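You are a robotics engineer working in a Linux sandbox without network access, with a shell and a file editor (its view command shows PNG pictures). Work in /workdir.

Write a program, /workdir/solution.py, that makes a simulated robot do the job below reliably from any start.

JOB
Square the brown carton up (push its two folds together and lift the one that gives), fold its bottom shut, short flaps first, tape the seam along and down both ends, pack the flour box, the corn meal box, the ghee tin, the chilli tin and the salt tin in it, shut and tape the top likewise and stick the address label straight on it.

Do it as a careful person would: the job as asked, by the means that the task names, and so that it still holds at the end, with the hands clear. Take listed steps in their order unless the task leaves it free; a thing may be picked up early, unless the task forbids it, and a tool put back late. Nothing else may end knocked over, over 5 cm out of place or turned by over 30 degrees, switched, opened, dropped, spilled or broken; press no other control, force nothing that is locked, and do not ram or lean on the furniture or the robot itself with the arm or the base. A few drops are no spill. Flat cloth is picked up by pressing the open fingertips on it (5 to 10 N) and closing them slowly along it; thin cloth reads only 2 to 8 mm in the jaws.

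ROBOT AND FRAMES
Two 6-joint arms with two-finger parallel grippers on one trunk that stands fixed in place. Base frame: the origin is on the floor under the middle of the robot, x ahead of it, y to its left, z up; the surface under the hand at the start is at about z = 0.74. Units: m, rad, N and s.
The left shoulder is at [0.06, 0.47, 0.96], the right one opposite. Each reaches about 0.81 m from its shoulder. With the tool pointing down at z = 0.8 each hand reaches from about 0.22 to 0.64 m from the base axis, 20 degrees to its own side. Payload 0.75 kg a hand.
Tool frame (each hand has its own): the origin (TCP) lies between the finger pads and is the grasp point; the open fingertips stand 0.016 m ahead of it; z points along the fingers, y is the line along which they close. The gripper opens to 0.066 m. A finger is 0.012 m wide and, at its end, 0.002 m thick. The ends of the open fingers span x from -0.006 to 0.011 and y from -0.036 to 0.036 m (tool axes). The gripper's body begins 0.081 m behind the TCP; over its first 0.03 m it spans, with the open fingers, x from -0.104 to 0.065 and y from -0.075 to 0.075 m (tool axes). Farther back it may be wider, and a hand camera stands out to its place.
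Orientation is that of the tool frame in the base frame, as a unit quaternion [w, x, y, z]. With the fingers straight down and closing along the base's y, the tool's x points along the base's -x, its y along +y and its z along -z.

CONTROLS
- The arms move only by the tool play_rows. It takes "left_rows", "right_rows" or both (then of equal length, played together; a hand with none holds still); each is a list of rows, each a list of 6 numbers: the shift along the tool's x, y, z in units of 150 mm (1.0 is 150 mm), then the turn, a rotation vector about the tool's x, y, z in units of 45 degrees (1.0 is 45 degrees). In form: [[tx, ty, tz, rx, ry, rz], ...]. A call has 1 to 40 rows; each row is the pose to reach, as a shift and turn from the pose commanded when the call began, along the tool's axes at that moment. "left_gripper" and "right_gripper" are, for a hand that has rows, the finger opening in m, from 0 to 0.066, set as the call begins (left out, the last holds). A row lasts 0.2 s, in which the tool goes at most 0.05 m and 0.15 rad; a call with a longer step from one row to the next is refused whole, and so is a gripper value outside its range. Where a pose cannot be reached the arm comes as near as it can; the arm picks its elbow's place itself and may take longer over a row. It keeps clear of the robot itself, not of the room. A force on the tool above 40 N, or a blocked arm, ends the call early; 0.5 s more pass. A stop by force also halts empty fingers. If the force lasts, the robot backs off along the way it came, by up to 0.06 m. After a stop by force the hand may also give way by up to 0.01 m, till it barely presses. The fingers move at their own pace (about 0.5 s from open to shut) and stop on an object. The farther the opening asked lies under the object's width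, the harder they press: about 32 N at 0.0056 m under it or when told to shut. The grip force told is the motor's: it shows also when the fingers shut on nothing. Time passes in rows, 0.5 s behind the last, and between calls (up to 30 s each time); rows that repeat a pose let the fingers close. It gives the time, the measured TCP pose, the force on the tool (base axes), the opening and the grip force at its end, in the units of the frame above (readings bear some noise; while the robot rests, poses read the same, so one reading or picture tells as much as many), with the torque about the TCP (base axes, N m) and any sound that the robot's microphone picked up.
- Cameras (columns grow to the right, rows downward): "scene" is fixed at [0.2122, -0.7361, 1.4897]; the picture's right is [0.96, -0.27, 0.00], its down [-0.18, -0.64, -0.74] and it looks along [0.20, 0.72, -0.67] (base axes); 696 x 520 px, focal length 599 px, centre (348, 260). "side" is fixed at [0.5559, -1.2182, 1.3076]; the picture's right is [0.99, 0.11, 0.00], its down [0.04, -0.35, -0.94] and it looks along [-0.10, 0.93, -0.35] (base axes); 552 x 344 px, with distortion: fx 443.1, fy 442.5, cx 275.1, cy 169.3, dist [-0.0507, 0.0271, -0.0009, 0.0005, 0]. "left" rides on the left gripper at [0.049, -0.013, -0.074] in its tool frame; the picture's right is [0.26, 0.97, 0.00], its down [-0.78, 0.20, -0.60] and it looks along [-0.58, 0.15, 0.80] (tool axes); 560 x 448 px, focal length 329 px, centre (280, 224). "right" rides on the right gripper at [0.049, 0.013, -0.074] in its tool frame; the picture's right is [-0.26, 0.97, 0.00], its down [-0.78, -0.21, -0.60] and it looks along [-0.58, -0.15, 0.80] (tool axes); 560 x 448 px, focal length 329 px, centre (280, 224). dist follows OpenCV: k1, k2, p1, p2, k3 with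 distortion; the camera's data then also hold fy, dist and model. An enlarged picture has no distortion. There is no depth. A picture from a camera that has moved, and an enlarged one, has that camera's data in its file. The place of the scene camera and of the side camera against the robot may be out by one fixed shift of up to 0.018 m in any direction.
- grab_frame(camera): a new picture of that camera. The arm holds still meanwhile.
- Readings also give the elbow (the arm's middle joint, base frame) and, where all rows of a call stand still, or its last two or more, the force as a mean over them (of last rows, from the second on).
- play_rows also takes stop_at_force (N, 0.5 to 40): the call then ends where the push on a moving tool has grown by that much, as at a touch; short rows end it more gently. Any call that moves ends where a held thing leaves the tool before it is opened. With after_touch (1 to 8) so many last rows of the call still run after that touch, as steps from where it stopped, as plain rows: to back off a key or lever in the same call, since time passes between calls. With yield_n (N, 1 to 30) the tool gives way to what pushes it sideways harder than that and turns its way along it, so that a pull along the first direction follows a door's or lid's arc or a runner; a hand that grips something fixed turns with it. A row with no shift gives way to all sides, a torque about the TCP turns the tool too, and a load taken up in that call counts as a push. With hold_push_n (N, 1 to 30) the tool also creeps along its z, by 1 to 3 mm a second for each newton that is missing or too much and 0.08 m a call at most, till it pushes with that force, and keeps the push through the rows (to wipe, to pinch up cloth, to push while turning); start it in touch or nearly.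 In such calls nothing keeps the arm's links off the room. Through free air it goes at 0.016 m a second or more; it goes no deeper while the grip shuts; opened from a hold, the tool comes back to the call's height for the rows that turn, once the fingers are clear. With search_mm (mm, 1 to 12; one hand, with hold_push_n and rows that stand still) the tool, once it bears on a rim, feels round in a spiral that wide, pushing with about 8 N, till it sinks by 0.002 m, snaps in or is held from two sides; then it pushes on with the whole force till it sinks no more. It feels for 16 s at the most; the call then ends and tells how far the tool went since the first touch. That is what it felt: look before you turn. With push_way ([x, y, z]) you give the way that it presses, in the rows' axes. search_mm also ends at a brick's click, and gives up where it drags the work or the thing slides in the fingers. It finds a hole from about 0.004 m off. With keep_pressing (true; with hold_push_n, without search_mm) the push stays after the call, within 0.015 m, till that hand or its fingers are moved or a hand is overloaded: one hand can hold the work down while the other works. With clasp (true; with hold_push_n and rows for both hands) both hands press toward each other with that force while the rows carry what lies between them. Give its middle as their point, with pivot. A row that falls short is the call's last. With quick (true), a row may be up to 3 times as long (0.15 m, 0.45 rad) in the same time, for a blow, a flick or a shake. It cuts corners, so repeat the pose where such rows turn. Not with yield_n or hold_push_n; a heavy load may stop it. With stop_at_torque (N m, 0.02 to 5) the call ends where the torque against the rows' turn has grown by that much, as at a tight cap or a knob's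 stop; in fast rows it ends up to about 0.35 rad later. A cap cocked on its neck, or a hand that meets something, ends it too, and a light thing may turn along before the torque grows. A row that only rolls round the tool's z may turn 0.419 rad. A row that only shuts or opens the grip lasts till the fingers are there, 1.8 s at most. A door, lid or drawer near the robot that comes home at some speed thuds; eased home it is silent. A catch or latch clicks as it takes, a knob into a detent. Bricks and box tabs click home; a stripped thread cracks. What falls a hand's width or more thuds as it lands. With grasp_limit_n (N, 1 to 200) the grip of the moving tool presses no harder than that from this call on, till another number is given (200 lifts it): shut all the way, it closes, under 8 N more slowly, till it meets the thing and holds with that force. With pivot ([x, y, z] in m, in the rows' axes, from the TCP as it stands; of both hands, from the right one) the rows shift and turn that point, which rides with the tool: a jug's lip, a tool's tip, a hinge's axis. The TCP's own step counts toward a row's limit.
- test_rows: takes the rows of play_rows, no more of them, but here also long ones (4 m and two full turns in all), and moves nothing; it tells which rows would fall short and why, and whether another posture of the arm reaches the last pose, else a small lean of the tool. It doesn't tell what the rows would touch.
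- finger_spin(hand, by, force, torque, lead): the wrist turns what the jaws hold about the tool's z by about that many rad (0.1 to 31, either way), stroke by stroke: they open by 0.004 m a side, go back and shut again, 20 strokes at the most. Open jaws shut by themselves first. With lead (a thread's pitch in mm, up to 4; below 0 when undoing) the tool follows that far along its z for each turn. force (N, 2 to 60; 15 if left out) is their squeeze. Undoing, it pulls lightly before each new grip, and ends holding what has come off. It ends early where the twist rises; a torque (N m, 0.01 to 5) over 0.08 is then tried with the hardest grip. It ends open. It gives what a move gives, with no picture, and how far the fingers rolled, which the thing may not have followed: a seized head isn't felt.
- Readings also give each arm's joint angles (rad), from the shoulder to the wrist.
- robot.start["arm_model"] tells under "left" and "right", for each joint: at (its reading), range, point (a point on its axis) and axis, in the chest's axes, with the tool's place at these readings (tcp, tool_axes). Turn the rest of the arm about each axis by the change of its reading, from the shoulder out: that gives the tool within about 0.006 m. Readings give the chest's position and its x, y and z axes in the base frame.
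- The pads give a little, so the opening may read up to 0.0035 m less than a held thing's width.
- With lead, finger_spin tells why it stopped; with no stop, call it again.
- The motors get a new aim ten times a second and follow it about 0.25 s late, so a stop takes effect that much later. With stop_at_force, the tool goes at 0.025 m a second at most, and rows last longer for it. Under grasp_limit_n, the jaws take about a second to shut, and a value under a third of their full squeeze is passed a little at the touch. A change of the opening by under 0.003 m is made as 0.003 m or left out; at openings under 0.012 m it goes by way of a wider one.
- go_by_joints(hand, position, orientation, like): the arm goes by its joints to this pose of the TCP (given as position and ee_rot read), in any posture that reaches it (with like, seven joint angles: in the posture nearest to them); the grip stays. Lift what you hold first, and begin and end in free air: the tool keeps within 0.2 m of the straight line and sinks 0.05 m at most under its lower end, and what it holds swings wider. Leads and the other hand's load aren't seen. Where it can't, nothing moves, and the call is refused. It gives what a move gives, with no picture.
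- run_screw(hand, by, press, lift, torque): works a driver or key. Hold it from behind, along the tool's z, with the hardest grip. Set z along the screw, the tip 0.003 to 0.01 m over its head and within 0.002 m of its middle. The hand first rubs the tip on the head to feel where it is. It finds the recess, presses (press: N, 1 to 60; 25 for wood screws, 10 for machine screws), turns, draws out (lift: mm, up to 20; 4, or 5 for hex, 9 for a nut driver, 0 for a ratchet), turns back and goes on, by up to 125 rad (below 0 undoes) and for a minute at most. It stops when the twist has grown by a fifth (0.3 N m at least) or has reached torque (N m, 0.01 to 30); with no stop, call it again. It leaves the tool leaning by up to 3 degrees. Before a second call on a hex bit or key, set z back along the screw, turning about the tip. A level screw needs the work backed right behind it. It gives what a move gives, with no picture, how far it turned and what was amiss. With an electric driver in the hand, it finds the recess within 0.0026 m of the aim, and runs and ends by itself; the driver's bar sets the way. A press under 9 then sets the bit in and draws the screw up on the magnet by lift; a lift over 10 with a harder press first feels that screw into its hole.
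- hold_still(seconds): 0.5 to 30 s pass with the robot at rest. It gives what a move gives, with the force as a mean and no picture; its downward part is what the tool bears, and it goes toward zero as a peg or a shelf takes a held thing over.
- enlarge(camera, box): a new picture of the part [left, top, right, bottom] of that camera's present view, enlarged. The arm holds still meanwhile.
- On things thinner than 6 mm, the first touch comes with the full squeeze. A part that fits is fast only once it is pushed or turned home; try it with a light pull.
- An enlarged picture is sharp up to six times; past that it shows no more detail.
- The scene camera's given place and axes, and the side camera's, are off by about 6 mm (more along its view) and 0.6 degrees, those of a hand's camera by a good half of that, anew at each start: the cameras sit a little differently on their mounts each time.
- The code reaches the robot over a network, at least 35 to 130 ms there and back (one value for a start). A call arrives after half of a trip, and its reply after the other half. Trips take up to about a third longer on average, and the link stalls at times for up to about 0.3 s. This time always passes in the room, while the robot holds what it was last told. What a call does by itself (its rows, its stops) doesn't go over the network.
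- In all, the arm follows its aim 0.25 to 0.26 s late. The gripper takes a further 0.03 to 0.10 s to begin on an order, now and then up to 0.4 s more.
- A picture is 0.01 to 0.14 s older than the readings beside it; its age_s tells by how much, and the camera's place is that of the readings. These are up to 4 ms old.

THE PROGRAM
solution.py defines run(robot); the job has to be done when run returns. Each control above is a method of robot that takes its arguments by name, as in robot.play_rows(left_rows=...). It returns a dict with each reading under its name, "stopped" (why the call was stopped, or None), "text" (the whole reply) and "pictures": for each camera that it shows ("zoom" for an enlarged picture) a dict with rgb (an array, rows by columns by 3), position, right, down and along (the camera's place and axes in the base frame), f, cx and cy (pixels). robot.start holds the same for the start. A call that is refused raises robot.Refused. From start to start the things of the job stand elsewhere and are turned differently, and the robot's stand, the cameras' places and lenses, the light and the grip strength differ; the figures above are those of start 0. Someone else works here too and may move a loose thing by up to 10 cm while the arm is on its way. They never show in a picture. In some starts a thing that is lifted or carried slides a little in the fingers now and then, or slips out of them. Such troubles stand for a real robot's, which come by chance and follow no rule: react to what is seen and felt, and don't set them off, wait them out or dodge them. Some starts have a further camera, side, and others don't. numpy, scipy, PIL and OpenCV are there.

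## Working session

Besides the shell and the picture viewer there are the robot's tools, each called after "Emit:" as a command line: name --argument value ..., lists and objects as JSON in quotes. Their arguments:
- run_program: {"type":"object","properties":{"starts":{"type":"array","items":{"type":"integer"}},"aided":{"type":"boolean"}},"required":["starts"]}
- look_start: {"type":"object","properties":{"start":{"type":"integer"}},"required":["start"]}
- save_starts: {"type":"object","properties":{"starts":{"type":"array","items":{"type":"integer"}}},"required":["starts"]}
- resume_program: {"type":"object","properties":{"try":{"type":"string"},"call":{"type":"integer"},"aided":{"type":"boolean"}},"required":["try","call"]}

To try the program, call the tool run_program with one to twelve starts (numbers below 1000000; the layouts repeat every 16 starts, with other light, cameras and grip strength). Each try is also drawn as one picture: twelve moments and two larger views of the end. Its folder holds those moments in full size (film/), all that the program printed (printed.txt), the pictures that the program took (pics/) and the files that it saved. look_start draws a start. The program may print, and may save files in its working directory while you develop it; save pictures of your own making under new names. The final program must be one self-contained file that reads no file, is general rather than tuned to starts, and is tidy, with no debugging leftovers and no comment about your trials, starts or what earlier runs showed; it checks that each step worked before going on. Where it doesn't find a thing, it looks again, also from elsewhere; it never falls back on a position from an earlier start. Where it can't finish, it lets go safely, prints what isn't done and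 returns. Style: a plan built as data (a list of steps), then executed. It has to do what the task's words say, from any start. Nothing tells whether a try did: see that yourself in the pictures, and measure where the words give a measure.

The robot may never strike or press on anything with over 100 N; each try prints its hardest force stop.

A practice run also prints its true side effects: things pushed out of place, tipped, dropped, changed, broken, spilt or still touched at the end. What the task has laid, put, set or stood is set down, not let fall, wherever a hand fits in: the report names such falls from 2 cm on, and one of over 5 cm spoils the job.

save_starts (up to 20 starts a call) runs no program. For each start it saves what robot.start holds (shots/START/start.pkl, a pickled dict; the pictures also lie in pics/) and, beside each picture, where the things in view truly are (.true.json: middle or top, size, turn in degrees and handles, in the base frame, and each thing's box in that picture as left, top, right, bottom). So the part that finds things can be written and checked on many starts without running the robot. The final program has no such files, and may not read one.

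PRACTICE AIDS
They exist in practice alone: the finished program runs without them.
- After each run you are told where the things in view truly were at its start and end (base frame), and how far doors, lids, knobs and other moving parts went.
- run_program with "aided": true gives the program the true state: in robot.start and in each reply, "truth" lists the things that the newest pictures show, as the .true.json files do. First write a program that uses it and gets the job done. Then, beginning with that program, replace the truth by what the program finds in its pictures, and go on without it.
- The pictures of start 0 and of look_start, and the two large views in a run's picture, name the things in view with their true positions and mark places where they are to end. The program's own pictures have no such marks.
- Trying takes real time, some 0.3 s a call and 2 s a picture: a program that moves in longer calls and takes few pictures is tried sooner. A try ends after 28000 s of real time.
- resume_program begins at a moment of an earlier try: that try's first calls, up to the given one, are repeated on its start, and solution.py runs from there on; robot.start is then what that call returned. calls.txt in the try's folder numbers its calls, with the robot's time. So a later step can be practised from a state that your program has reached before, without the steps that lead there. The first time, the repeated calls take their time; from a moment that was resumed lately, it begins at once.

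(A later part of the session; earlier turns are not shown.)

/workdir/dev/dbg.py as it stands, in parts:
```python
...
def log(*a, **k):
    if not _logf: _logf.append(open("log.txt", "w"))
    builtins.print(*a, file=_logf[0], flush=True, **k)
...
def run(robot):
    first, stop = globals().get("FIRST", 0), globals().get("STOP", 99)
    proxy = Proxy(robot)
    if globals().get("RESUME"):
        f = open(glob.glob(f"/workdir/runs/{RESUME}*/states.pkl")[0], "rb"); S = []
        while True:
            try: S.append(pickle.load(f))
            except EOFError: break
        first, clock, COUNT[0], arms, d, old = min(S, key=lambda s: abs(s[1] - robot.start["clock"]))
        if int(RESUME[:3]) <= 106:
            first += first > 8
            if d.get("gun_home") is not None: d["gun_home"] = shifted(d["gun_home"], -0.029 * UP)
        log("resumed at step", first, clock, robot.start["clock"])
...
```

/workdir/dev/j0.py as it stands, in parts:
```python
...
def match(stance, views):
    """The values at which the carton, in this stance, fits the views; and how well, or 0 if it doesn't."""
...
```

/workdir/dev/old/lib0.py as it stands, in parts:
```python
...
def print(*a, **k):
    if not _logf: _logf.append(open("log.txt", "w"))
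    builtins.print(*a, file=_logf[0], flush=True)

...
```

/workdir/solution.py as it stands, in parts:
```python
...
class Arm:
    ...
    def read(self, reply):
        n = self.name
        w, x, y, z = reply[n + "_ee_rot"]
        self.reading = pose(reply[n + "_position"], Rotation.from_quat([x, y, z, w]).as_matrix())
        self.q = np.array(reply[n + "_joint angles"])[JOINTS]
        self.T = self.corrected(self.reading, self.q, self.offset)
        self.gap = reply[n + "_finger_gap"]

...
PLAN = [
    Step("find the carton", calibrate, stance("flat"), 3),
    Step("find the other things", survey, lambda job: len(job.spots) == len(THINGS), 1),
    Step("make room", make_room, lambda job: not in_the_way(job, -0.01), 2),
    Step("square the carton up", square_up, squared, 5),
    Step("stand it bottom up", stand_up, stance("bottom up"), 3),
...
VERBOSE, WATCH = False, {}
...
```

```bash
cd /workdir/dev; cat j3.py j4.py j5.py
```

```text
# ---------------------------------------------------------------- tape

def gun_poses(job, F):
    """The right hand's way to the handle of the gun that lies at F, and up from there."""
    T = shifted(F, 0.029 * UP) @ ON_HANDLE
    return [above(job.R, T, 0.2), backed(T, 0.06), T, above(job.R, T, 0.28)]


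def handy(job, F, then):
    """Whether the right arm can take the gun at F and go on to the poses then without turning its wrist over."""
    poses = [job.R.drawn_in(T) for T in gun_poses(job, F) + then]
    return any(job.R.room(q, poses) > 0.08 for q in job.R.postures(poses[0]))


def turn_gun(job, F, then):
    """Slide the gun, with the hand the other way round on its handle, from F to its place, turned so that it lies handy."""
    R = job.R
    goals = [job.gun_home @ level([0, 0, 0], rad(turn)) for turn in (0, -8, -16, -24, 8, 16, 24)]
    job.gun_home = next((G for G in goals if handy(job, G, then)), None)
    if job.gun_home is None:
        raise Trouble("the tape gun lies out of the hand's range")
    way = [gun_poses(job, blend(F, job.gun_home, s))[2] @ level([0, 0, 0], math.pi) for s in np.linspace(0, 1, 4)]
    job.ready(R, [above(R, way[0], 0.15)] + way)
    job.move({R: above(R, way[0], 0.05)}, grips={R: 0.066})
    job.settle(R)
    job.move({R: way[0]}, step=0.012)
    job.move({}, grips={R: 0}, rest=4, grasp_limit_n=200)
    job.move({R: way}, step=0.01, turn=0.06, rest=1)
    job.move({}, grips={R: 0.055}, rest=2)
    job.move({R: above(R, way[-1], 0.2)})
    job.spots["tape gun"] = job.gun_home


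def take_gun(job, then):
    """Take the tape gun by its handle, in a posture that suits the poses then, and lift it."""
    R = job.R
    for _ in range(8):
        F = seek(job, "tape gun")
        if job.gun_home is None or not job.has_gun and apart(F, job.gun_home)[0] > 0.04:
            job.gun_home = F
        if not handy(job, F, then):
            turn_gun(job, F, then)
            continue
        job.ready(R, gun_poses(job, F) + then)
        job.move({R: gun_poses(job, F)[1]}, grips={R: 0.055})
        seen = track("tape gun", job.view(R), F)
        _, _, T, lifted = gun_poses(job, F if seen is None else seen)
        if seen is not None:
            job.spots["tape gun"] = seen
            job.settle(R)
            job.move({R: [backed(T, 0.04), T]}, step=0.012)
            job.move({}, grips={R: 0}, rest=4, grasp_limit_n=200)
            job.move({}, grips={R: 0}, rest=4, grasp_limit_n=11)
            brief("shut", "R", False); check_gun(job, ON_HANDLE)  #D
            if holds_gun(job):
                job.has_gun = True
                grip_gun(job, SAGGED)
                if not job.move({R: [shifted(T, 0.12 * UP), lifted]}, step=0.02) and holds_gun(job):
                    job.move({}, grips={R: 0}, rest=3, grasp_limit_n=200)
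                    log("      grip force", job.last["right_gripper_force"])  #D
                    R.trim = np.zeros(3)
                    check_gun(job, SAGGED)  #D
                    return
                R.hold(None)
        job.move({}, grips={R: 0.066}, rest=2)
        job.move({R: lifted})
    raise Trouble("the tape gun could not be picked up")


def holds_gun(job):
    return 0.017 < job.R.gap < 0.027


def grip_gun(job, H):
    """Note that the right hand is at H in the gun's frame."""
    job.grip = H
    job.R.hold(4.0, at(inv(H), [0.025, 0, -0.004]), at(inv(H), ROLLER))


def put_gun_back(job):
    """Lay the gun down where it was taken: its head touches first, and the handle turns back in the fingers."""
    R, T = job.R, gun_poses(job, job.gun_home)[2]
    R.trim = np.zeros(3)
    job.move({R: [above(R, shifted(T, -0.03 * Y), 0.28), shifted(T, 0.12 * UP)]})
    job.settle(R)
    job.move({R: shifted(T, 0.02 * UP)}, step=0.012)
    R.hold(None)
    job.move({R: T}, step=0.006, rest=1)
    brief("gun down", "R", False); check_gun(job, ON_HANDLE)  #D
    job.move({}, grips={R: 0.045}, rest=2)
    job.move({R: [shifted(T, 0.05 * UP), above(R, T, 0.25)]})
    job.move({}, grips={R: 0.066})
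    job.spots["tape gun"], job.has_gun = job.gun_home, False
    check_spot(job, "tape gun")  #D


class Snag(Trouble):
    """The tape gun did not run as it should."""


def run_gun(job, places, along=0, up=0, step=0.007):
    """Lead the gun through places (see gun_at), pushing along the seam and upward. Returns what was heard."""
    B, R = job.box, job.R
    stopped = job.move({R: [B @ gun_at(job.lid, *place) @ job.grip for place in places]}, pushes={R: along * B[:3, 0] + up * UP}, step=step)
    check_roller(job, job.lid, places[-1])  #D
    behind = (at(R.aim, R.contact) - at(R.T, R.contact)) @ B[:3, 0]
    if stopped or not holds_gun(job) or up and behind > 0.022:
        raise Snag
    return job.listen()


def rips(sounds):
    """How often the tape was heard to unroll before it snapped."""
    return sounds.split("snap")[0].count("rip")


def line_up(job, top):
    """Learn how the gun hangs in the fingers, from where the left camera sees its roller against the seam."""
    B, view = job.box @ pose(top * UP), job.view(job.L)
    roller = at(inv(B) @ job.R.T @ inv(job.grip), ROLLER)
    ys = np.arange(-0.09, 0.0901, 0.001)
    across = lambda image, *ends: view.sample(image, view.pixels(at(B, np.linspace(*ends, 20)[:, None] + ys[:, None] * Y))).mean(0)
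    lid = np.log(across(view.light, -0.065 * X, -0.035 * X) + 0.05)
    line = (np.minimum(np.roll(lid, 4), np.roll(lid, -4)) - lid) * (np.abs(ys) < 0.02)
    seam = ys[np.argmax(line)] * (line.max() > 0.15)
    band = across((2 * view.colour("orange") - 1) * (1 - view.hidden), *(roller * [1, 0, 1] + [0.01, 0, z] for z in (-0.004, 0.016)))
    match = np.convolve(band, np.r_[-np.ones(6), np.ones(49), -np.ones(6)] / 61, "same")
    miss = ys[np.argmax(match)] - seam - roller[1]
    log("      line up: seam", mm(seam), round(line.max(), 2), "roller", mm(ys[np.argmax(match)] - seam), "miss", mm(miss), round(match.max(), 2), "view", view.n)  #D
    if match.max() < 0.1:
        raise Snag
    grip_gun(job, swung(job.grip, job.grip[:3, 3], Y, miss / 0.18))


def up_the_far_end(job, top):
    """Roll the tape up to the edge, whose height shows by where it takes; it rips for each finger's breadth that it sticks."""
    run_gun(job, [BEFORE_THE_FAR_END], step=0.03)
    for force in (6, 6.8, 5.3):
        for _ in range(2):
            run_gun(job, [on_far_end(0.022, 0.015)], step=0.015)
            line_up(job, top)
        run_gun(job, [on_far_end(-0.066, 0.015)], step=0.02)
        job.settle(job.R)
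        z, heard = -0.07, []
        while z < np.clip(heard[0] + 0.036 if heard else 0, -0.016, 0.002):
            z += 0.004
            *before, after = run_gun(job, [on_far_end(z)], force).split("snap")
            heard = heard * (not before) + [z] * ("rip" in after)
        run_gun(job, [on_far_end(z, 0.002)])
        if len(heard) > 2:
            break
    return len(heard) > 1


def roll_to(job, s):
    """Roll the gun along the lid, whose height shows by where the roller comes to rest. Returns what was heard."""
    R, sounds = job.R, run_gun(job, [on_seam(s)], 0, -6, 0.005)
    if s < 0.08:
        job.lid += np.clip(at(R.T, R.contact)[2] - at(R.aim, R.contact)[2] + 0.001, -0.008, 0.008)
    return sounds


def onto_the_lid(job, top):
    """Lift the roller over the far edge and roll it on till the tape holds the flaps."""
    run_gun(job, [(-0.124, 0.026, 8), on_seam(-0.088, 0.016)])
    line_up(job, top)
    sounds = run_gun(job, [on_seam(-0.088, 0.01)]) + "".join(roll_to(job, s) for s in (-0.088, -0.085, -0.06))
    return "snap" not in sounds and rips(sounds)


def along_the_seam(job, top):
    """Move the left hand off the seam, which the tape now holds, and roll on to the near edge."""
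    L, B = job.L, job.box
    job.move({L: B @ over_seam(top, 0.01)}, rest=1)
    job.move({L: [B @ over_seam(top, 0.03, 0.06), B @ over_seam(top, 0.07, 0.12), B @ shifted(over_seam(top, 0.08, 0.12), -0.16 * Y)]})
    job.ready(L, [B @ shifted(beside_seam(top, 0.06), -0.04 * Y), B @ beside_seam(top, 0)])
    job.move({L: B @ beside_seam(top, 0.03)}, grips={L: 0.05})
    job.move({L: B @ beside_seam(top, 0.004)}, pushes={L: -16 * UP}, step=0.01)
    brief("beside", "L"); check_box(job)  #D
    stretches = (roll_to(job, s) for s in (-0.004, 0.052, 0.11))
    return all("snap" not in sounds and rips(sounds) for sounds in stretches)


def down_the_near_end(job, top):
    """Lift the roller over the near edge and roll it down the wall."""
    run_gun(job, [on_seam(0.116, 0.008)])
    run_gun(job, [on_near_end(0.02, 0.008), on_near_end(-0.009, 0.012)], step=0.012)
    job.settle(job.R)
    sounds = "".join(run_gun(job, [on_near_end(-0.009)], -force) for force in (2, 3.5, 5, 6))
    return rips(sounds + run_gun(job, [on_near_end(-0.047)], -6, 0, 0.002)) > 1


def hold_flaps(job, top):
    """Press both long flaps down, with the left hand's fingers astride the seam."""
    L, B = job.L, job.box
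    job.ready(L, [B @ over_seam(top, 0.1), B @ over_seam(top, 0)])
    job.move({L: B @ over_seam(top, 0.07)}, grips={L: 0.066})
    job.settle(L)
    job.move({L: B @ over_seam(top, 0.013)}, pushes={L: -8 * UP}, step=0.01)
    job.move({}, grips={L: 0.035}, pushes={L: -8 * UP}, rest=1)
    job.move({L: B @ over_seam(top, 0.004)}, pushes={L: -20 * UP}, step=0.01, rest=1)
    brief("pressed", "L"); check_box(job)  #D


def tape(job, top):
    """Hold the long flaps down, run the gun up the far end, along the seam and down the near end, and pull it off there."""
    L, R = job.L, job.R
    box = watch_box(job, job.views[0])
    take_gun(job, [job.box @ gun_at(top, *place) @ SAGGED for place in GUN_PLACES])
    right = box()[:3, 1]
    hold_flaps(job, top)
    job.listen()
    job.lid, job.unbroken = top, False
    with contextlib.suppress(Snag):
        job.unbroken = all(stroke(job, top) for stroke in (up_the_far_end, onto_the_lid, along_the_seam, down_the_near_end))
    off = shifted(R.aim, -0.003 * R.push)
    job.move({R: off}, step=0.008)
    job.move({R: [shifted(off, 0.13 * right + 0.02 * UP), shifted(off, 0.2 * right + 0.15 * UP)]}, step=0.02)
    brief("away", "R"); check_gun(job, SAGGED)  #D
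    job.move({L: shifted(L.aim, 0.006 * UP)})
    job.move({L: [shifted(L.aim, 0.04 * UP), shifted(L.aim, 0.09 * UP - 0.1 * right)]}, grips={L: 0.066})
    put_gun_back(job)


def taped(job):
    """Whether the tape was heard to come off in one piece from end to end, and is seen all along the seam, redder than the board."""
    top, seen = LOW if job.upright else HIGH, False
    points = np.array([np.linspace([-0.095, y, top], [0.095, y, top], 20) for y in (-0.008, 0.008)])
    for view in job.views:
        left, middle, right = (view.sample(view.warm, view.pixels(at(job.box, points + aside * Y))) for aside in (-0.052, 0, 0.052))
        seen |= middle > np.maximum(left, right) + 0.1
    log("   taped?", job.unbroken, seen.mean(1), job.flaps.round())  #D
    return job.unbroken and seen.mean(1).min() > 0.88 and job.flaps[:2].min() > 70


def tape_bottom(job):
    shift_box(job, "bottom", TAPING[HIGH])
    tape(job, HIGH)
    measure_box(job, job.box, 90, 90)


def tape_top(job):
    shift_box(job, "top", TAPING[LOW])
    tape(job, LOW)
    measure_box(job, job.box, 90, 90)


# ---------------------------------------------------------------- turning over and packing

def tip_over(job):
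    """Tip the box onto its far end between both hands."""
    shift_box(job, "bottom", TAPING[HIGH])
    B = job.box
    way = [B @ on_end(angle, height) for angle, height in ((0, 0.1), (0, 0.125), (20, 0.15), (45, 0.16), (70, 0.15), (90, 0.125), (90, 0.1086))]
    held = clasp(job, at_wall, way, 0.042)
    measure(job, *likeliest_first(held, on_its_end(shifted(B, -0.0275 * B[:3, 0])), standing(B, 90, 90, False)))


def set_upright(job):
    """Take the box by a flap and bring it from its end onto its bottom."""
    B, goal = job.box, job.sites["packing"]
    E = shifted(B, 0.0275 * B[:3, 0]) @ on_end(90, 0.1086)
    job.park(job.L)
    held = carry_by_flap(job, job.R, ON_SHORT_FLAP, [E] + tumbling(E, goal @ OVERTURNED, 0.0894))
    measure(job, *likeliest_first(held, standing(goal, 0, 0, True), on_its_end(B)))


def splay(job, kind):
    """Bend a pair of the top's flaps outward, so that they leave room for the hand."""
    B, arms = job.box, job.arms
    place = lambda arm, angle, off=0.004: B @ inside_flap(kind, arm.side, angle, off)
    normal = lambda arm, angle: B[:3, :3] @ slant(90 + min(angle, -22), outward(kind, arm.side))
    for arm in arms:
        job.ready(arm, [shifted(place(arm, 0, 0.028), 0.07 * UP)] + [place(arm, a) for a in (0, -45, -102)])
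    job.move({arm: place(arm, 0, 0.028) for arm in arms}, grips={arm: 0.05 * (kind == "long") for arm in arms})
    job.settle(*arms)
    follow(job, arms, [(-angle, more) for angle, more in FOLDING + [(102, 0)]], place, normal)
    job.move({arm: [place(arm, -80), place(arm, -50, 0.015), shifted(place(arm, -40, 0.02), 0.1 * UP)] for arm in arms}, step=0.02)
    job.move({}, grips={arm: 0.066 for arm in arms})
    state("off")  #D


def open_wide(job):
    shift_box(job, "packing", PACKING)
    if job.flaps[:2].max() > -35:
        splay(job, "long")
        measure_box(job, job.box, -53, job.flaps[2:].mean())
    if job.flaps[2:].max() > -35:
        splay(job, "short")
        measure_box(job, job.box, -53, -53)


def pack(job):
    """Stand the tins in the far half of the box, and lay the two boxes, one on the other, in its near half."""
    R, B = job.R, job.box
    job.ready(R, [R.gaze(np.array([max(B[0, 3] - 0.08, 0.25), B[1, 3] - 0.33, TABLE + 0.4]), B[:3, 3] + 0.08 * UP)])
    box = watch_box(job, job.view(R))
    boxes = sorted(GOODS[:2], key=lambda name: np.linalg.norm(job.spots[name][:3, 3] - job.L.shoulder))
    for name, (slot, lean) in zip([*GOODS[2:], *boxes], SLOTS):
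        if job.spots[name][0, 3] < PLATFORM + 0.09:
            rim = at(job.box, rim_points(0.33, 0.27))
            set_aside(job, name, rim, rim)
        transfer(job, name, lambda F: box() @ slot, lean, 0.2)
        check_spot(job, name)  #D
        if shows(name, job.view(job.L), job.spots[name]):
            job.packed.add(name)
    measure_box(job, job.box, -53, -53)


SHUTTING_TOP = [(-50, 0), (-36, 1), (-22, 1), (-8, 1), (4, 0), (16, 0), (28, 0), (40, 0), (52, 0), (64, 0), (77, 0), (90, 0)]


def come_behind(job, arms, kind, gap):
    """Bring hands to the outside of splayed top flaps. Returns where they are to be, by angle."""
    B = job.box
    place = lambda arm, angle, off=0.005: B @ top_flap(kind, arm.side, angle, off)
    for arm in arms:
        job.ready(arm, [above(arm, place(arm, -56, 0.025), 0.1)] + [place(arm, a) for a in (-56, 0, 45, 95)])
    job.move({arm: place(arm, -56, 0.025) for arm in arms}, grips={arm: gap for arm in arms}, rest=1)
    job.settle(*arms)
    return place


def leave_flaps(job, place):
    job.move({arm: [place(arm, 70), place(arm, 40, 0.02), shifted(place(arm, 30, 0.03), 0.1 * UP)] for arm in job.arms}, step=0.02)
    job.move({}, grips={arm: 0.066 for arm in job.arms})
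    state("off")  #D


def fold_top_short(job):
    push = inward(job.box, "short")
    place = come_behind(job, job.arms, "short", 0)
    force = follow(job, job.arms, SHUTTING_TOP + [(97, 0)], place, push)
    follow(job, [job.R], [(110, 0), (125, 0)], place, push, force)
    job.wait(10)
    leave_flaps(job, place)
    measure_box(job, job.box, -53, 60)


def hold_short_flaps(job):
    """Press both short flaps down with the left hand. Returns its way off them."""
    L, B = job.L, job.box
    press = lambda s, z: B @ presser(yaw_of(B), s, z)
    job.ready(L, [press(-0.046, 0.12), press(-0.046, 0.04), press(-0.046, -0.02)])
    job.move({L: press(-0.046, 0.052)}, grips={L: 0})
    job.settle(L)
    for s, z, force in ((-0.046, 0.025, 2), (-0.046, 0.01, 5), (-0.048, -0.004, 7), (-0.05, -0.01, 9)):
        job.move({L: press(s, z)}, pushes={L: -force * UP}, step=0.01)
    brief("presser", "L")  #D
    return [shifted(press(-0.05, 0.02), -0.005 * B[:3, 1]), shifted(press(-0.05, 0.12), -0.04 * B[:3, 1])]


def fold_top_long(job):
    """Hold the short flaps down while the right long flap comes over them, then fold the left one."""
    L, R, B = job.L, job.R, job.box
    push = inward(B, "long")
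    job.ready(R, [B @ shifted(top_flap("long", -1, -56, 0.025), 0.1 * UP)])
    way_off = hold_short_flaps(job) if job.flaps[:2].max() < 0 else [L.aim]
    place = come_behind(job, [R], "long", 0.04)
    force = follow(job, [R], SHUTTING_TOP[:5] + [(14, 0), (24, 0), (33, 0), (42, 0)], place, push)
    job.move({L: way_off}, step=0.015)
    follow(job, [R], SHUTTING_TOP[8:], place, push, force)
    job.move({}, pushes={R: -12 * UP})
    come_behind(job, [L], "long", 0.04)
    follow(job, [L], SHUTTING_TOP + [(90, 0)], place, push)
    job.wait(10)
    leave_flaps(job, place)
    measure_box(job, B, 45, 90)


# ---------------------------------------------------------------- the label

def take_label(job):
    """Pinch the label's free end and peel it off its feeder."""
    R = job.R
    F = seek(job, "label")
    F = level([*F[:2, 3], TABLE + 0.075], wrap(yaw_of(F), math.pi))
    T = F @ ON_LABEL
    raised = F @ tip([-0.035, 0, 0.16], axes(slant(82, X), y=-UP))
    job.ready(R, [backed(T, 0.07), T, shifted(T, 0.04 * UP), raised])
    job.move({R: backed(T, 0.03)}, grips={R: 0.035})
    job.settle(R)
    job.move({R: T}, step=0.01)
    job.move({}, grips={R: 0}, rest=4, grasp_limit_n=200)
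    check_label(job, "shut")  #D
    job.move({R: shifted(T, 0.03 * UP + 0.005 * F[:3, 0])}, step=0.005)
    job.move({R: raised}, step=0.012)
    check_label(job, "up")  #D


def stick_label(job):
    """Lay the label on the lid, far end first, and press it on all over."""
    shift_box(job, "label", LABELLING)
    R, B = job.R, job.box
    job.park(job.L)
    take_label(job)
    job.ready(R, [B @ laying(50, 0.08), B @ laying(50), B @ laying(25), B @ laying(0)])
    job.move({R: B @ laying(50, 0.02)})
    job.settle(R)
    check_label(job, "over")  #D
    job.move({R: [B @ laying(angle) for angle in (50, 38, 25, 12)]}, step=0.008)
    job.move({R: B @ laying(0, 0.004)}, pushes={R: -2 * UP}, step=0.008)
    check_label(job, "laid")  #D
    job.move({R: shifted(R.aim, 0.002 * UP)}, grips={R: 0.012}, rest=2)
    job.move({R: shifted(R.aim, 0.03 * B[:3, 0] + 0.006 * UP)}, step=0.006)
    job.move({R: shifted(R.aim, 0.02 * B[:3, 0] + 0.07 * UP)})
    check_label(job, "off")  #D
    job.ready(R, [B @ on_lid(-0.043, 0.06), B @ on_lid(0.043, 0)])
    job.move({R: B @ on_lid(-0.043, 0.025)}, grips={R: 0.02})
    job.settle(R)
    for s in (-0.043, -0.014, 0.014, 0.043):
        job.move({R: B @ on_lid(s, 0.02)})
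        job.move({R: B @ on_lid(s, 0)}, pushes={R: -8 * UP}, step=0.008, rest=2)
        check_label(job, f"pressed {s}")  #D
        job.move({R: B @ on_lid(s, 0.02)}, step=0.012)
    job.move({R: B @ on_lid(0.043, 0.15)}, grips={R: 0.066})
    measure_box(job, B, 90, 90)
    check_label(job, "end")  #D


def labelled(job):
    """Whether the last pictures show the label lying on the lid, along the seam."""
    views = [seen_as("label", view)[0] for view in job.views]
    masks = [ramp(-view.warm, -0.3, -0.15) for view in views]
    B, shape = job.box, placed([slab([0, 0, LOW], [0.114, 0.076, 0.0004])])
    x, share, n = fit(shape, values_of(shifted(B, LABEL_ASIDE * B[:3, 1])), [0.02, 0.02, 0.2], views, masks, (14, 10, 7, 5, 4))
    log("   labelled?", mm(at(inv(B), [*x[:2], TABLE])), round(deg(wrap(x[2] - yaw_of(B))), 1), round(share, 2), n)  #D
    return share > 0.45 and abs(wrap(x[2] - yaw_of(B))) < rad(10)
```

```bash
cd /workdir/dev; cp -r /workdir/dev /workdir/dev_bak116 2>/dev/null; cat > head.py <<'EOF'
"""Make up a flat carton, pack it, tape it and label it, with two arms and their hand cameras.

PLAN, at the end of this file, lists the steps, each with the check that has to hold before the next one begins.
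"""

EOF
cat > fin <<'EOF'
#!/usr/bin/env python3
"""Builds the final solution.py and lints it."""
import ast, re, builtins, collections, os, sys
os.chdir("/workdir/dev")
src = "".join(open(f + ".py").read() for f in "head core vis j0 j1 poses j2 j3 j4 j5 plan".split())
src = "\n".join(l for l in src.split("\n") if not l.rstrip().endswith("#D")).rstrip() + "\n"
tree = ast.parse(src)
out = sys.argv[1] if len(sys.argv) > 1 else "/workdir/solution.py"
open(out, "w").write(src)
print(len(src.splitlines()), "lines; longest", max(map(len, src.splitlines())), "; over 140:", sum(len(l) > 140 for l in src.splitlines()))
loads = collections.Counter(n.id for n in ast.walk(tree) if isinstance(n, ast.Name) and isinstance(n.ctx, ast.Load))
attrs = collections.Counter(n.attr for n in ast.walk(tree) if isinstance(n, ast.Attribute) and isinstance(n.ctx, ast.Load))
defined = set(dir(builtins))
for n in ast.walk(tree):
    if isinstance(n, ast.Name) and not isinstance(n.ctx, ast.Load): defined.add(n.id)
    elif isinstance(n, (ast.FunctionDef, ast.ClassDef)): defined.add(n.name)
    elif isinstance(n, ast.arg): defined.add(n.arg)
    elif isinstance(n, ast.alias): defined.add((n.asname or n.name).split(".")[0])
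    elif isinstance(n, ast.ExceptHandler) and n.name: defined.add(n.name)
print("undefined:", [n for n in loads if n not in defined])
tops = []
for n in tree.body:
    if isinstance(n, (ast.FunctionDef, ast.ClassDef)): tops.append(n.name)
    elif isinstance(n, ast.Assign): tops += [m.id for t in n.targets for m in ast.walk(t) if isinstance(m, ast.Name) and isinstance(m.ctx, ast.Store)]
    elif isinstance(n, (ast.Import, ast.ImportFrom)): tops += [(a.asname or a.name) for a in n.names]
print("unused top:", [n for n in tops if not loads[n] and n != "run"], "twice:", [n for n, c in collections.Counter(tops).items() if c > 1])
for c in [n for n in tree.body if isinstance(n, ast.ClassDef)]:
    print(c.name, "unused methods:", [m.name for m in c.body if isinstance(m, ast.FunctionDef) and not attrs[m.name] and not m.name.startswith("__")]) if any(isinstance(m, ast.FunctionDef) and not attrs[m.name] and not m.name.startswith("__") for m in c.body) else 0
print("attrs never read:", sorted({n.attr for n in ast.walk(tree) if isinstance(n, ast.Attribute) and isinstance(n.ctx, ast.Store) and not attrs[n.attr]}))
for f in [n for n in ast.walk(tree) if isinstance(n, ast.FunctionDef)]:
    used = {n.id for n in ast.walk(f) if isinstance(n, ast.Name) and isinstance(n.ctx, ast.Load)}
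    names = {a.arg for a in f.args.args} | {n.id for n in ast.walk(f) if isinstance(n, ast.Name) and isinstance(n.ctx, ast.Store)}
    bad = [n for n in names - used if n not in ("_", "self")]
    if bad: print("unused in", f.name, bad)
print("suspicious:", re.findall(r"\b(?:truth|log\(\"|open\(|VERBOSE|brief|mm\(|check_\w+|start \d+|#D)", src))
EOF
chmod +x fin; ./fin /tmp/final.py; python3 -m pyflakes /tmp/final.py 2>&1 | head; cat dr; cat dryhook.py; cat dry.py
```

```text
2128 lines; longest 160 ; over 140: 10
undefined: []
unused top: ['deg'] twice: []
attrs never read: []
unused in calibrate ['n']
unused in down_the_near_end ['top']
unused in labelled ['n']
suspicious: []
python3.13: No module named pyflakes
#!/bin/bash
cd /workdir/dev; sed 's#/tmp/dry#/tmp/dry2#g' dry.py > /tmp/dry2.py
python3 dry.py 0 1 2 3 4 5 6 7 > /tmp/d1.txt 2>&1 &
python3 /tmp/dry2.py 8 9 10 11 12 13 14 15 > /tmp/d2.txt 2>&1; wait; cat /tmp/d1.txt /tmp/d2.txt

def dry_hook(job):
    """stand-ins for everything that needs the real world"""
    G = globals()
    EDGE=[.27,.261,.175,.22,.28,.27,.22,.165,.18,.27,.18,.335,.228,.255,.318,.273]
    GUN={0:(.53,-.24,0),1:(.478,-.258,2),2:(.384,-.151,10),3:(.424,-.199,0),4:(.47,-.2,10),5:(.51,-.235,10),6:(.40,-.21,20),7:(.40,-.27,5),8:(.506,-.183,-1),9:(.51,-.24,15),10:(.47,-.25,0),11:(.6,-.18,3),12:(.515,-.269,-1),13:(.48,-.25,15),14:(.534,-.151,10),15:(.463,-.239,16)}
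    i = job.robot.r.k
    c = true('brown carton') or dict(centre=[.376,.085],yaw=-91); y = rad(c['yaw'])
    job.box = level([*(np.array(c['centre'][:2])+0.075*heading(y)[:2]),TABLE],y); job.near=max(EDGE[i],0.17); job.far=max(job.near+0.36,at(job.box,FLAT)[...,0].max()); job.L.wall=0.72 if i in (8,11,14) else 0.625
    for n in GOODS:
        t = true(n) or dict(centre=[0.45,0.45],yaw=0); job.spots[n] = level([*t['centre'][:2],TABLE],rad(t['yaw']+90))
    g=GUN[i]; job.spots['tape gun']=level([*g[:2],TABLE],rad(g[2])); t=true('address label'); job.spots['label']=level([*t['centre'][:2],TABLE],rad(t['yaw']+90))
    job.stance = "flat"; job.park(); G["FIRST"] = 2
    G['find'] = lambda name, views, allowed: job.spots[name] if views else None
    G['track'] = lambda name, view, F: F
    G['swing'] = lambda score, x, hinges: x; G['coverage'] = lambda *a: 0; G['PLAN'] = [s._replace(worked=lambda job: True) if 'tape' in s.name or 'label' in s.name else s for s in PLAN]
    G['shows'] = G['holds'] = G['holds_gun'] = lambda *a: True
    for k in ('check_flat', 'check_spot', 'check_box', 'check_gun', 'check_roller', 'check_label', 'state', 'brief'): G[k] = lambda *a, **k: 0
    G['fit'] = lambda shape, guess, *a, **k: (np.array(guess, float), 1.0, 100)
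    G['line_up'] = lambda *a: True; Bot.listen = lambda s: 'rip'
    G['cardboard'] = lambda v: v
    class V:
        arm = None; n = 0; rgb = np.zeros((2, 2, 3), np.uint8); f = centre = reading = q = mount = 0
    Job.view = lambda s, arm: type("W", (V,), dict(arm=arm))()
"""dry.py START... : runs /workdir/solution.py on a stand-in robot that only follows its aims"""
import collections, sys, pickle, glob, json, os, numpy as np
from scipy.spatial.transform import Rotation
class Fake:
    class Refused(Exception): pass
    def __init__(s, k):
        s.start = pickle.load(open(f'/workdir/shots/{k}/start.pkl', 'rb')); T = {}
        for f in glob.glob(f'/workdir/shots/{k}/pics/*.true.json'):
            for t in json.load(open(f))['things']: T[t['name']] = t
        s.start['truth'] = list(T.values()); s.r = dict(s.start); s.n = s.pics = s.rows = 0; s.dry = True; s.k = k
    def reply(s, **more):
        s.n += 1; r = dict(s.r); r.update(stopped=None, text='', heard=None, pictures={}); r['clock'] = s.r['clock'] + 0.7
        for a in s.bot.arms:
            q, miss = a.ik(a.aim, a.q_aim)
            step = len([l for l in open('log.txt') if l.startswith('==')]) + 1 if miss > 1e-3 else 0
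            if miss > 1e-3 and step not in s.__dict__.setdefault('told', set()): s.told.add(step); print(step, 'DRY: unreachable', a.name, round(miss, 3), np.round(a.aim[:3, 3], 3), np.round(q, 2))
            T = a.fk(q)[0]; x, y, z, w = Rotation.from_matrix(T[:3, :3]).as_quat()
            r[a.name + '_position'] = T[:3, 3].tolist(); r[a.name + '_ee_rot'] = [w, x, y, z]; r[a.name + '_joint angles'] = list(q[:2]) + [0] + list(q[2:])
        r.update(more); s.r = r; return r
    def play_rows(s, **k):
        more = {}
        for n in ('left', 'right'):
            if n + '_rows' in k:
                R = np.array([[0] * 6] + k[n + '_rows']); assert 1 < len(R) <= 41
                assert np.linalg.norm(np.diff(R[:, :3], axis=0), axis=1).max() * 0.15 <= 0.05
                Q = Rotation.from_rotvec(R[:, 3:] * np.pi / 4); assert (Q[:-1].inv() * Q[1:]).magnitude().max() <= 0.15
                rows = len(R) - 1
            if n + '_gripper' in k: assert 0 <= k[n + '_gripper'] <= 0.066, k[n + '_gripper']; more[n + '_finger_gap'] = max(k[n + '_gripper'], 0.002)
        s.rows += rows; s.r['clock'] += 0.2 * rows
        return s.reply(**more)
    def go_by_joints(s, **k): s.r['clock'] += 1; return s.reply()
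    def hold_still(s, seconds): return s.reply()
    def test_rows(s, **k): return s.reply()
    def grab_frame(s, camera): s.pics += 1; return dict(pictures={camera: s.start['pictures'][camera]}, truth=s.start['truth'], stopped=None, text='')
    def enlarge(s, camera, box): s.pics += 1; return dict(pictures={'zoom': s.start['pictures'][camera]}, truth=s.start['truth'], stopped=None, text='')
os.makedirs('/tmp/dry', exist_ok=True); os.chdir('/tmp/dry')
for k in sys.argv[1:]:
    G = {'__name__': 'solution'}; exec(compile(open('/workdir/solution.py').read() + open('/workdir/dev/dryhook.py').read(), 'solution.py', 'exec'), G)
    f = Fake(int(k)); G['run'](f); L = open('log.txt').read(); print(f'start {k}: {f.n} calls, {f.r["clock"]:.0f} s', len([l for l in L.splitlines() if 'aside' in l]), [l for l in L.splitlines() if l.startswith('==')][-1][:30], *[l for l in L.splitlines() if 'WALL' in l or 'NO LOOK' in l])
```

```bash
cd /workdir/runs; ls 116_start62; ls | wc -l; cd /workdir/dev; ./sec 116_start62 11 200 | head -70; ./sec 116_start50 7 170 | head -70
```

```text
calls.txt
film
film.png
log.txt
pics
printed.txt
solution.py
states.pkl
views.pkl
177
== 11 pack the goods (call 389, 864 s, view 64)
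 watch [402,56] 135.7 0.96 155
 spot ghee tin [380,508] off [6,-7] 
 track ghee tin [1,2] -0.0 1 1.0 86 view 66
 at ghee tin L lag=[0,0,1] g=65.7
 shut L lag=[1,-1,2] g=53.1
 watch [403,55] 135.6 0.96 155
 watch [402,55] 135.6 0.89 131
 down ghee tin L lag=[-3,-5,0] g=53.1 Bb=90 C[349,9,792] y136 t90 Fb=90 Ft=-52 L=90 Lb=90 Lt=-51 Rb=91
 spot ghee tin [421,-7] off [-5,-13] 
 shows ghee tin 0.75 2528 view 69
 spot chilli tin [572,554] off [8,-11] 
 track chilli tin [-1,3] 0.0 2 1.0 68 view 71
 at chilli tin L lag=[0,-1,-1] g=66.0
 shut L lag=[0,-2,1] g=44.7
 watch [402,55] 135.6 0.97 150
 watch [402,55] 135.6 0.93 140
 down chilli tin L lag=[-2,-2,0] g=44.7 Bb=90 Bt=-53 C[353,12,792] y136 t90 Fb=90 L=90 Lb=90 Lt=-51 Rb=90
 spot chilli tin [468,39] off [-3,-15] 
 shows chilli tin 0.82 1379 view 74
 spot salt tin [349,395] off [3,-9] 
 track salt tin [1,2] 0.0 2 0.83 57 view 76
 at salt tin L lag=[0,-1,1] g=65.7
 shut L lag=[1,-1,2] g=45.0
 watch [408,62] 136.5 0.96 155
 watch [408,62] 136.6 0.9 140
 down salt tin L lag=[-3,0,-1] g=45.0 Bb=90 Bt=-53 C[355,15,792] y137 t90 Fb=90 L=90 Lb=90 Rb=90
 spot salt tin [413,57] off [-4,-8] 
 shows salt tin 0.33 1729 view 79
 spot flour box [573,389] off [5,-11] -1.2
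 track flour box [-2,1] -0.0 3 1.0 136 view 81
 at flour box L lag=[1,1,-1] g=66.0
 shut L lag=[1,1,1] g=52.8
 watch [408,62] 136.5 0.95 157
 watch [408,62] 136.7 0.83 132
 down flour box L lag=[0,-1,0] g=52.8 Bb=90 C[355,15,792] y137 t90 Fb=90 Ft=-52 Lb=90 Rb=90 Rt=-52
 spot flour box [369,99] off [2,-12] -0.7
 shows flour box 0.69 9217 view 84
 spot corn meal box [662,535] off [9,-11] -1.1
 track corn meal box [-1,0] 0.5 2 0.86 110 view 87
 at corn meal box L lag=[0,0,1] g=65.7
 shut L lag=[1,0,4] g=54.3
 STOPPED stopped in row 4 (left hand): the held thing left the tool; the commanded pose is now the measured one 1026.1
 spot corn meal box [665,535] off [8,-12] -1.1
 track corn meal box [1,1] 0.4 3 0.89 105 view 89
 at corn meal box L lag=[1,3,0] g=65.7
 shut L lag=[1,3,1] g=54.6
 watch [404,66] 136.4 0.95 158
 watch [403,66] 136.5 0.84 138
 down corn meal box L lag=[-5,-2,2] g=54.6 Bb=90 Bt=-53 C[351,19,792] y137 t90 Fb=90 Ft=-52 Rb=90 Rt=-52
 spot corn meal box [365,103] off [-5,-9] -0.9
 shows corn meal box 0.85 12121 view 92
 measure upright [403,67] [136.1 -50.9 -55.5 -52.7 -51. 0.1] 0.88 304 views 93
 box off by [0,-9] -0.9
 Bt=-53 C[351,19,792] y137 t90 Ft=-52 L=90 Lt=-51 Rb=90 Rt=-52
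== 7 tape the bottom (call 164, 370 s, view 34)
 watch [340,27] 164.4 0.81 147
 spot tape gun [382,-150] off [-2,1] 0.2
 track tape gun [0,-1] -0.0 1 0.91 143 view 35
 shut R lag=[-4,-3,-1] g=21.9
 gun in hand: handle off [-1,-1,-1] roller off [-2,-3,-1] turn [-0.3 0.2 -0.5] gap 22
 grip force 30.1
 gun in hand: handle off [1,0,4] roller off [1,1,3] turn [0.2 0.3 0.3] gap 22
 watch [339,26] 164.4 0.77 135
 pressed L lag=[-1,0,1] g=35.5 Bb=90 C[319,-49,866] y-15 t90 Fb=90 L=88 Lb=90 Lt=0 Rb=90
 box off by [-2,3] -0.3
 Bb=90 C[319,-49,866] y-15 t90 Fb=90 L=88 Lb=90 Lt=0 Rb=90
 [-150,50] [-149,35,51] 22 true [-152,33,52] axis [ 0.03 0.98 -0.19] phi 8 box [-3,3] 0.3 F 19
 [-137,22] [-134,4,21] 22 true [-137,2,23] axis [ 0.01 0.98 -0.19] phi 4 box [-3,3] 0.3 F 20
 line up: seam 1 0.53 roller 4 miss 0 0.44 view 37
 [-137,22] [-134,3,22] 22 true [-137,1,24] axis [ 0. 0.98 -0.19] phi 4 box [-3,3] 0.2 F 13
 line up: seam 1 0.55 roller 3 miss 0 0.43 view 38
 [-137,-66] [-137,4,-65] 22 true [-141,3,-64] axis [ 0.01 0.98 -0.19] phi -4 box [-3,3] 0.2 F 3
 [-122,-66] [-109,-1,-68] 22 true [-122,-2,-70] axis [ 0. 0.98 -0.19] phi -2 box [-3,3] 0.2 F 25
 [-122,-62] [-105,0,-64] 22 true [-124,-2,-67] axis [-0.02 0.98 -0.19] phi -1 box [-3,3] 0.2 F 14
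 [-122,-58] [-105,-1,-61] 22 true [-123,-2,-64] axis [-0. 0.98 -0.19] phi -1 box [-3,3] 0.2 F 15
 [-122,-54] [-105,-2,-56] 22 true [-122,-3,-59] axis [-0. 0.98 -0.19] phi -0 box [-3,3] 0.2 F 24
 [-122,-50] [-105,-2,-53] 22 true [-123,-3,-55] axis [-0. 0.98 -0.19] phi 0 box [-3,3] 0.2 F 26
 heard rip 421.6
 [-122,-46] [-105,-1,-49] 22 true [-123,-3,-52] axis [ 0.01 0.98 -0.19] phi 1 box [-3,3] 0.2 F 23
 [-122,-42] [-105,-2,-46] 22 true [-123,-3,-48] axis [ 0.01 0.98 -0.19] phi 1 box [-3,3] 0.2 F 20
 [-122,-38] [-104,-1,-41] 22 true [-122,-3,-43] axis [-0. 0.98 -0.19] phi 2 box [-3,3] 0.2 F 27
 [-122,-34] [-105,-2,-39] 22 true [-123,-4,-41] axis [-0. 0.98 -0.19] phi 3 box [-3,3] 0.2 F 23
 heard rip 424.9
 [-122,-30] [-104,-3,-34] 22 true [-122,-6,-35] axis [ 0.02 0.98 -0.2 ] phi 3 box [-3,3] 0.2 F 26
 [-122,-26] [-104,0,-34] 22 true [-121,-2,-36] axis [ 0.01 0.98 -0.19] phi 3 box [-3,3] 0.2 F 14
 [-122,-22] [-104,0,-29] 22 true [-124,-3,-31] axis [ 0.02 0.98 -0.19] phi 5 box [-3,3] 0.2 F 20
 [-122,-18] [-105,1,-27] 22 true [-124,-2,-28] axis [ 0.03 0.98 -0.19] phi 6 box [-3,3] 0.2 F 16
 [-122,-14] [-104,-3,-20] 22 true [-122,-4,-22] axis [ 0.03 0.98 -0.19] phi 6 box [-3,3] 0.2 F 22
 [-122,-10] [-104,-2,-19] 22 true [-122,-3,-20] axis [ 0.02 0.98 -0.19] phi 6 box [-3,3] 0.2 F 17
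 heard rip 429.9
 [-124,-10] [-126,2,-14] 22 true [-131,1,-14] axis [ 0.04 0.98 -0.19] phi 5 box [-3,2] 0.2 F 11
 [-137,22] [-137,4,22] 22 true [-142,3,21] axis [ 0.02 0.98 -0.19] phi 5 box [-3,2] 0.2 F 21
 line up: seam 1 0.6 roller 67 miss 63 0.03 view 39
 heard snap 435.5
 away R lag=[-1,0,0] g=21.8 Bb=90 Fb=90 L=88 Lb=91 Lt=0 Rb=91
 gun in hand: handle off [-1,6,0] roller off [0,9,0] turn [-0.5 -0.2 1.1] gap 22
 gun down R lag=[1,-2,-2] g=21.8
 gun in hand: handle off [1,-1,-2] roller off [1,0,-2] turn [-0.3 0.1 0.4] gap 22
 spot tape gun [382,-150] off [0,-1] 0.2
 measure bottom up [341,26] [165.1 61.5 86.5 90. 90. 2.3] 0.67 229 views 40
 box off by [-2,1] 0.1
 Bb=53 C[322,-49,866] y-15 t90 Fb=53 Ft=1 L=88 Lb=88 Rb=88
 taped? False [0. 0.] [62. 86. 90. 90.]
 CHECK FAILED tape the bottom
 watch [342,24] 165.0 0.85 144
 spot tape gun [381,-148] off [-1,1] 0.4
 track tape gun [0,-1] -0.1 1 0.9 140 view 43
 shut R lag=[-3,-1,-1] g=21.9
 gun in hand: handle off [-1,-1,-1] roller off [0,0,-1] turn [-0.3 0.3 0.4] gap 22
 grip force 30.4
 gun in hand: handle off [2,0,4] roller off [2,1,4] turn [0.2 0.2 0.4] gap 22
 watch [342,24] 165.0 0.75 119
 pressed L lag=[1,0,1] g=35.2 Bb=90 C[322,-48,866] y-15 t90 Fb=90 L=88 Lb=90 Lt=0 Rb=90
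 box off by [-1,1] 0.0
 Bb=90 C[322,-48,866] y-15 t90 Fb=90 L=88 Lb=90 Lt=0 Rb=90
 [-150,50] [-149,34,51] 22 true [-154,34,52] axis [-0. 0.98 -0.19] phi 8 box [-2,1] -0.0 F 18
 [-137,22] [-135,3,20] 22 true [-140,3,22] axis [ 0.02 0.98 -0.19] phi 4 box [-2,1] -0.0 F 20
 line up: seam -1 0.5 roller 5 miss 2 0.44 view 45
 [-137,22] [-136,3,19] 22 true [-141,4,21] axis [ 0.01 0.98 -0.19] phi 4 box [-2,1] 0.5 F 16
 line up: seam -1 0.49 roller 4 miss 1 0.45 view 46
 [-137,-66] [-138,4,-67] 22 true [-143,4,-65] axis [ 0.01 0.98 -0.21] phi -4 box [-2,1] 0.5 F 1
 [-122,-66] [-106,-1,-66] 22 true [-123,-3,-68] axis [ 0.01 0.98 -0.2 ] phi -2 box [-2,1] 0.5 F 27
 [-122,-62] [-103,-1,-61] 22 true [-123,-2,-65] axis [ 0.02 0.98 -0.2 ] phi -1 box [-2,1] 0.5 F 13
 [-122,-58] [-103,-3,-58] 22 true [-122,-4,-62] axis [ 0. 0.98 -0.21] phi -1 box [-2,1] 0.5 F 15
```

```bash
cd /workdir/runs; python3 - <<'EOF'
import glob,re,collections
for d in sorted(glob.glob('1[01]*_start*')):
    try: L=open(d+'/log.txt').read()
    except: continue
    pos=collections.defaultdict(list)
    for m in re.finditer(r'^(== \d+|   spot (.+?) \[(-?\d+),(-?\d+)\] off \[(-?\d+),(-?\d+)\]|      track (.+?) \[.*\] ([\d.]+) (\d+) view)',L,re.M):
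        if m.group(1).startswith('=='): step=m.group(1)[3:]
        elif m.group(7) and float(m.group(8))<0.55: print(d,'step',step,'track fail',m.group(7),m.group(8))
EOF
```

```text
(no output)
```

```bash
cd /workdir/runs; python3 - <<'EOF'
import glob,re,collections
import numpy as np
sh=collections.defaultdict(list)
for d in sorted(glob.glob('*_start*')):
    try: L=open(d+'/log.txt').read().split('\n')
    except: continue
    if int(d[:3])<100: continue
    pos={}; step=''; moved=set()
    for l in L:
        if l.startswith('=='): step=l.split()[1]
        m=re.match(r'\s+spot (.+?) \[(-?\d+),(-?\d+)\] off \[(-?\d+),(-?\d+)\]',l)
        if m:
            n=m.group(1); p=np.array([int(m.group(2))-int(m.group(4)),int(m.group(3))-int(m.group(5))])
            if n in pos and n not in moved and np.linalg.norm(p-pos[n])>30: print(d,'step',step,n,pos[n],p)
            pos[n]=p; moved.discard(n)
        m=re.match(r'\s+down (.+?) L',l)
        if m: moved.add(m.group(1))
        m=re.match(r'\s+track (.+?) \[.*\] \S+ \S+ ([\d.]+) (\d+) view',l)
        if m and float(m.group(2))<0.6: print(d,step,l)
        m=re.match(r'\s+shows (.+?) ([\d.]+) (\d+) view',l)
        if m: sh[m.group(1)].append(float(m.group(2)))
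        if 'STOPPED' in l and int(d[:3])>=110: print(d,step,l[:90])
for k,v in sh.items(): print(k,len(v),sorted(v)[:5])
EOF
ls -d /workdir/runs/1[01]* | tr '\n' ' ' | sed 's#/workdir/runs/##g'
```

```text
100_start0 step 2 flour box [452 278] [532 283]
101_start12 step 2 salt tin [268 235] [365 252]
106_start13 step 2 ghee tin [462 255] [519 256]
106_start14 step 2 flour box [652 369] [728 408]
106_start14 step 2 flour box [728 408] [615 428]
106_start14 step 7 tape gun [ 538 -153] [ 498 -230]
106_start4 step 2 ghee tin [398 312] [450 322]
106_start5 step 7 tape gun [ 484 -251] [ 450 -296]
106_start5 step 7 tape gun [ 453 -302] [ 491 -250]
109_start17 step 11 corn meal box [731 370] [618 377]
109_start18 step 7 tape gun [ 392 -148] [ 498 -195]
109_start19 step 14 tape gun [ 419 -244] [ 429 -195]
109_start21 2       track ghee tin [10,4] 0.0 -1 0.28 22 view 23
109_start21 step 2 ghee tin [396 262] [476 265]
109_start24 step 11 corn meal box [575 519] [566 586]
109_start26 step 11 chilli tin [546 417] [544 476]
109_start26 step 14 tape gun [ 473 -269] [ 441 -286]
109_start26 step 14 tape gun [ 441 -286] [ 467 -268]
111_start19 step 7 tape gun [ 424 -199] [ 459 -200]
114_start33 step 11 corn meal box [731 371] [619 375]
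114_start42 2       STOPPED stopped in row 1 (left hand): the held thing left the tool; the commanded po
114_start44 11       track salt tin [0,0] 0.0 0 0.0 0 view 71
114_start44 step 11 salt tin [281 451] [292 395]
114_start46 11       STOPPED stopped in row 4 (left hand): the held thing left the tool; the commanded po
114_start46 step 11 salt tin [346 404] [389 357]
116_start41 11       track corn meal box [17,12] 0.5 -3 0.47 57 view 71
116_start41 step 11 corn meal box [540 492] [572 451]
116_start54 11       track chilli tin [-7,10] 0.0 0 0.11 8 view 70
116_start54 step 11 chilli tin [314 462] [287 539]
116_start56 step 11 salt tin [280 470] [278 562]
116_start62 11       STOPPED stopped in row 4 (left hand): the held thing left the tool; the commanded po
ghee tin 33 [0.68, 0.68, 0.71, 0.71, 0.72]
chilli tin 32 [0.62, 0.63, 0.63, 0.65, 0.69]
salt tin 32 [0.29, 0.33, 0.39, 0.43, 0.47]
flour box 32 [0.67, 0.67, 0.68, 0.68, 0.68]
corn meal box 32 [0.75, 0.76, 0.79, 0.79, 0.8]
100_start0 100_start13 100_start3 100_start8 101_start0 101_start11 101_start12 101_start13 101_start14 101_start2 101_start6 101_start7 102_start2 103_start2 104_start2 105_start2 106_start0 106_start1 106_start10 106_start11 106_start13 106_start14 106_start15 106_start4 106_start5 106_start9 107_start10 108_start0 109_start17 109_start18 109_start19 109_start21 109_start22 109_start23 109_start24 109_start25 109_start26 109_start27 109_start28 109_start30 110_start17 110_start18 110_start19 111_start19 112_start28 113_start28 114_start16 114_start20 114_start29 114_start31 114_start33 114_start34 114_start38 114_start39 114_start40 114_start42 114_start44 114_start46 115_start0 116_start35 116_start37 116_start41 116_start43 116_start50 116_start54 116_start55 116_start56 116_start58 116_start62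 116_start66 116_start71 
```

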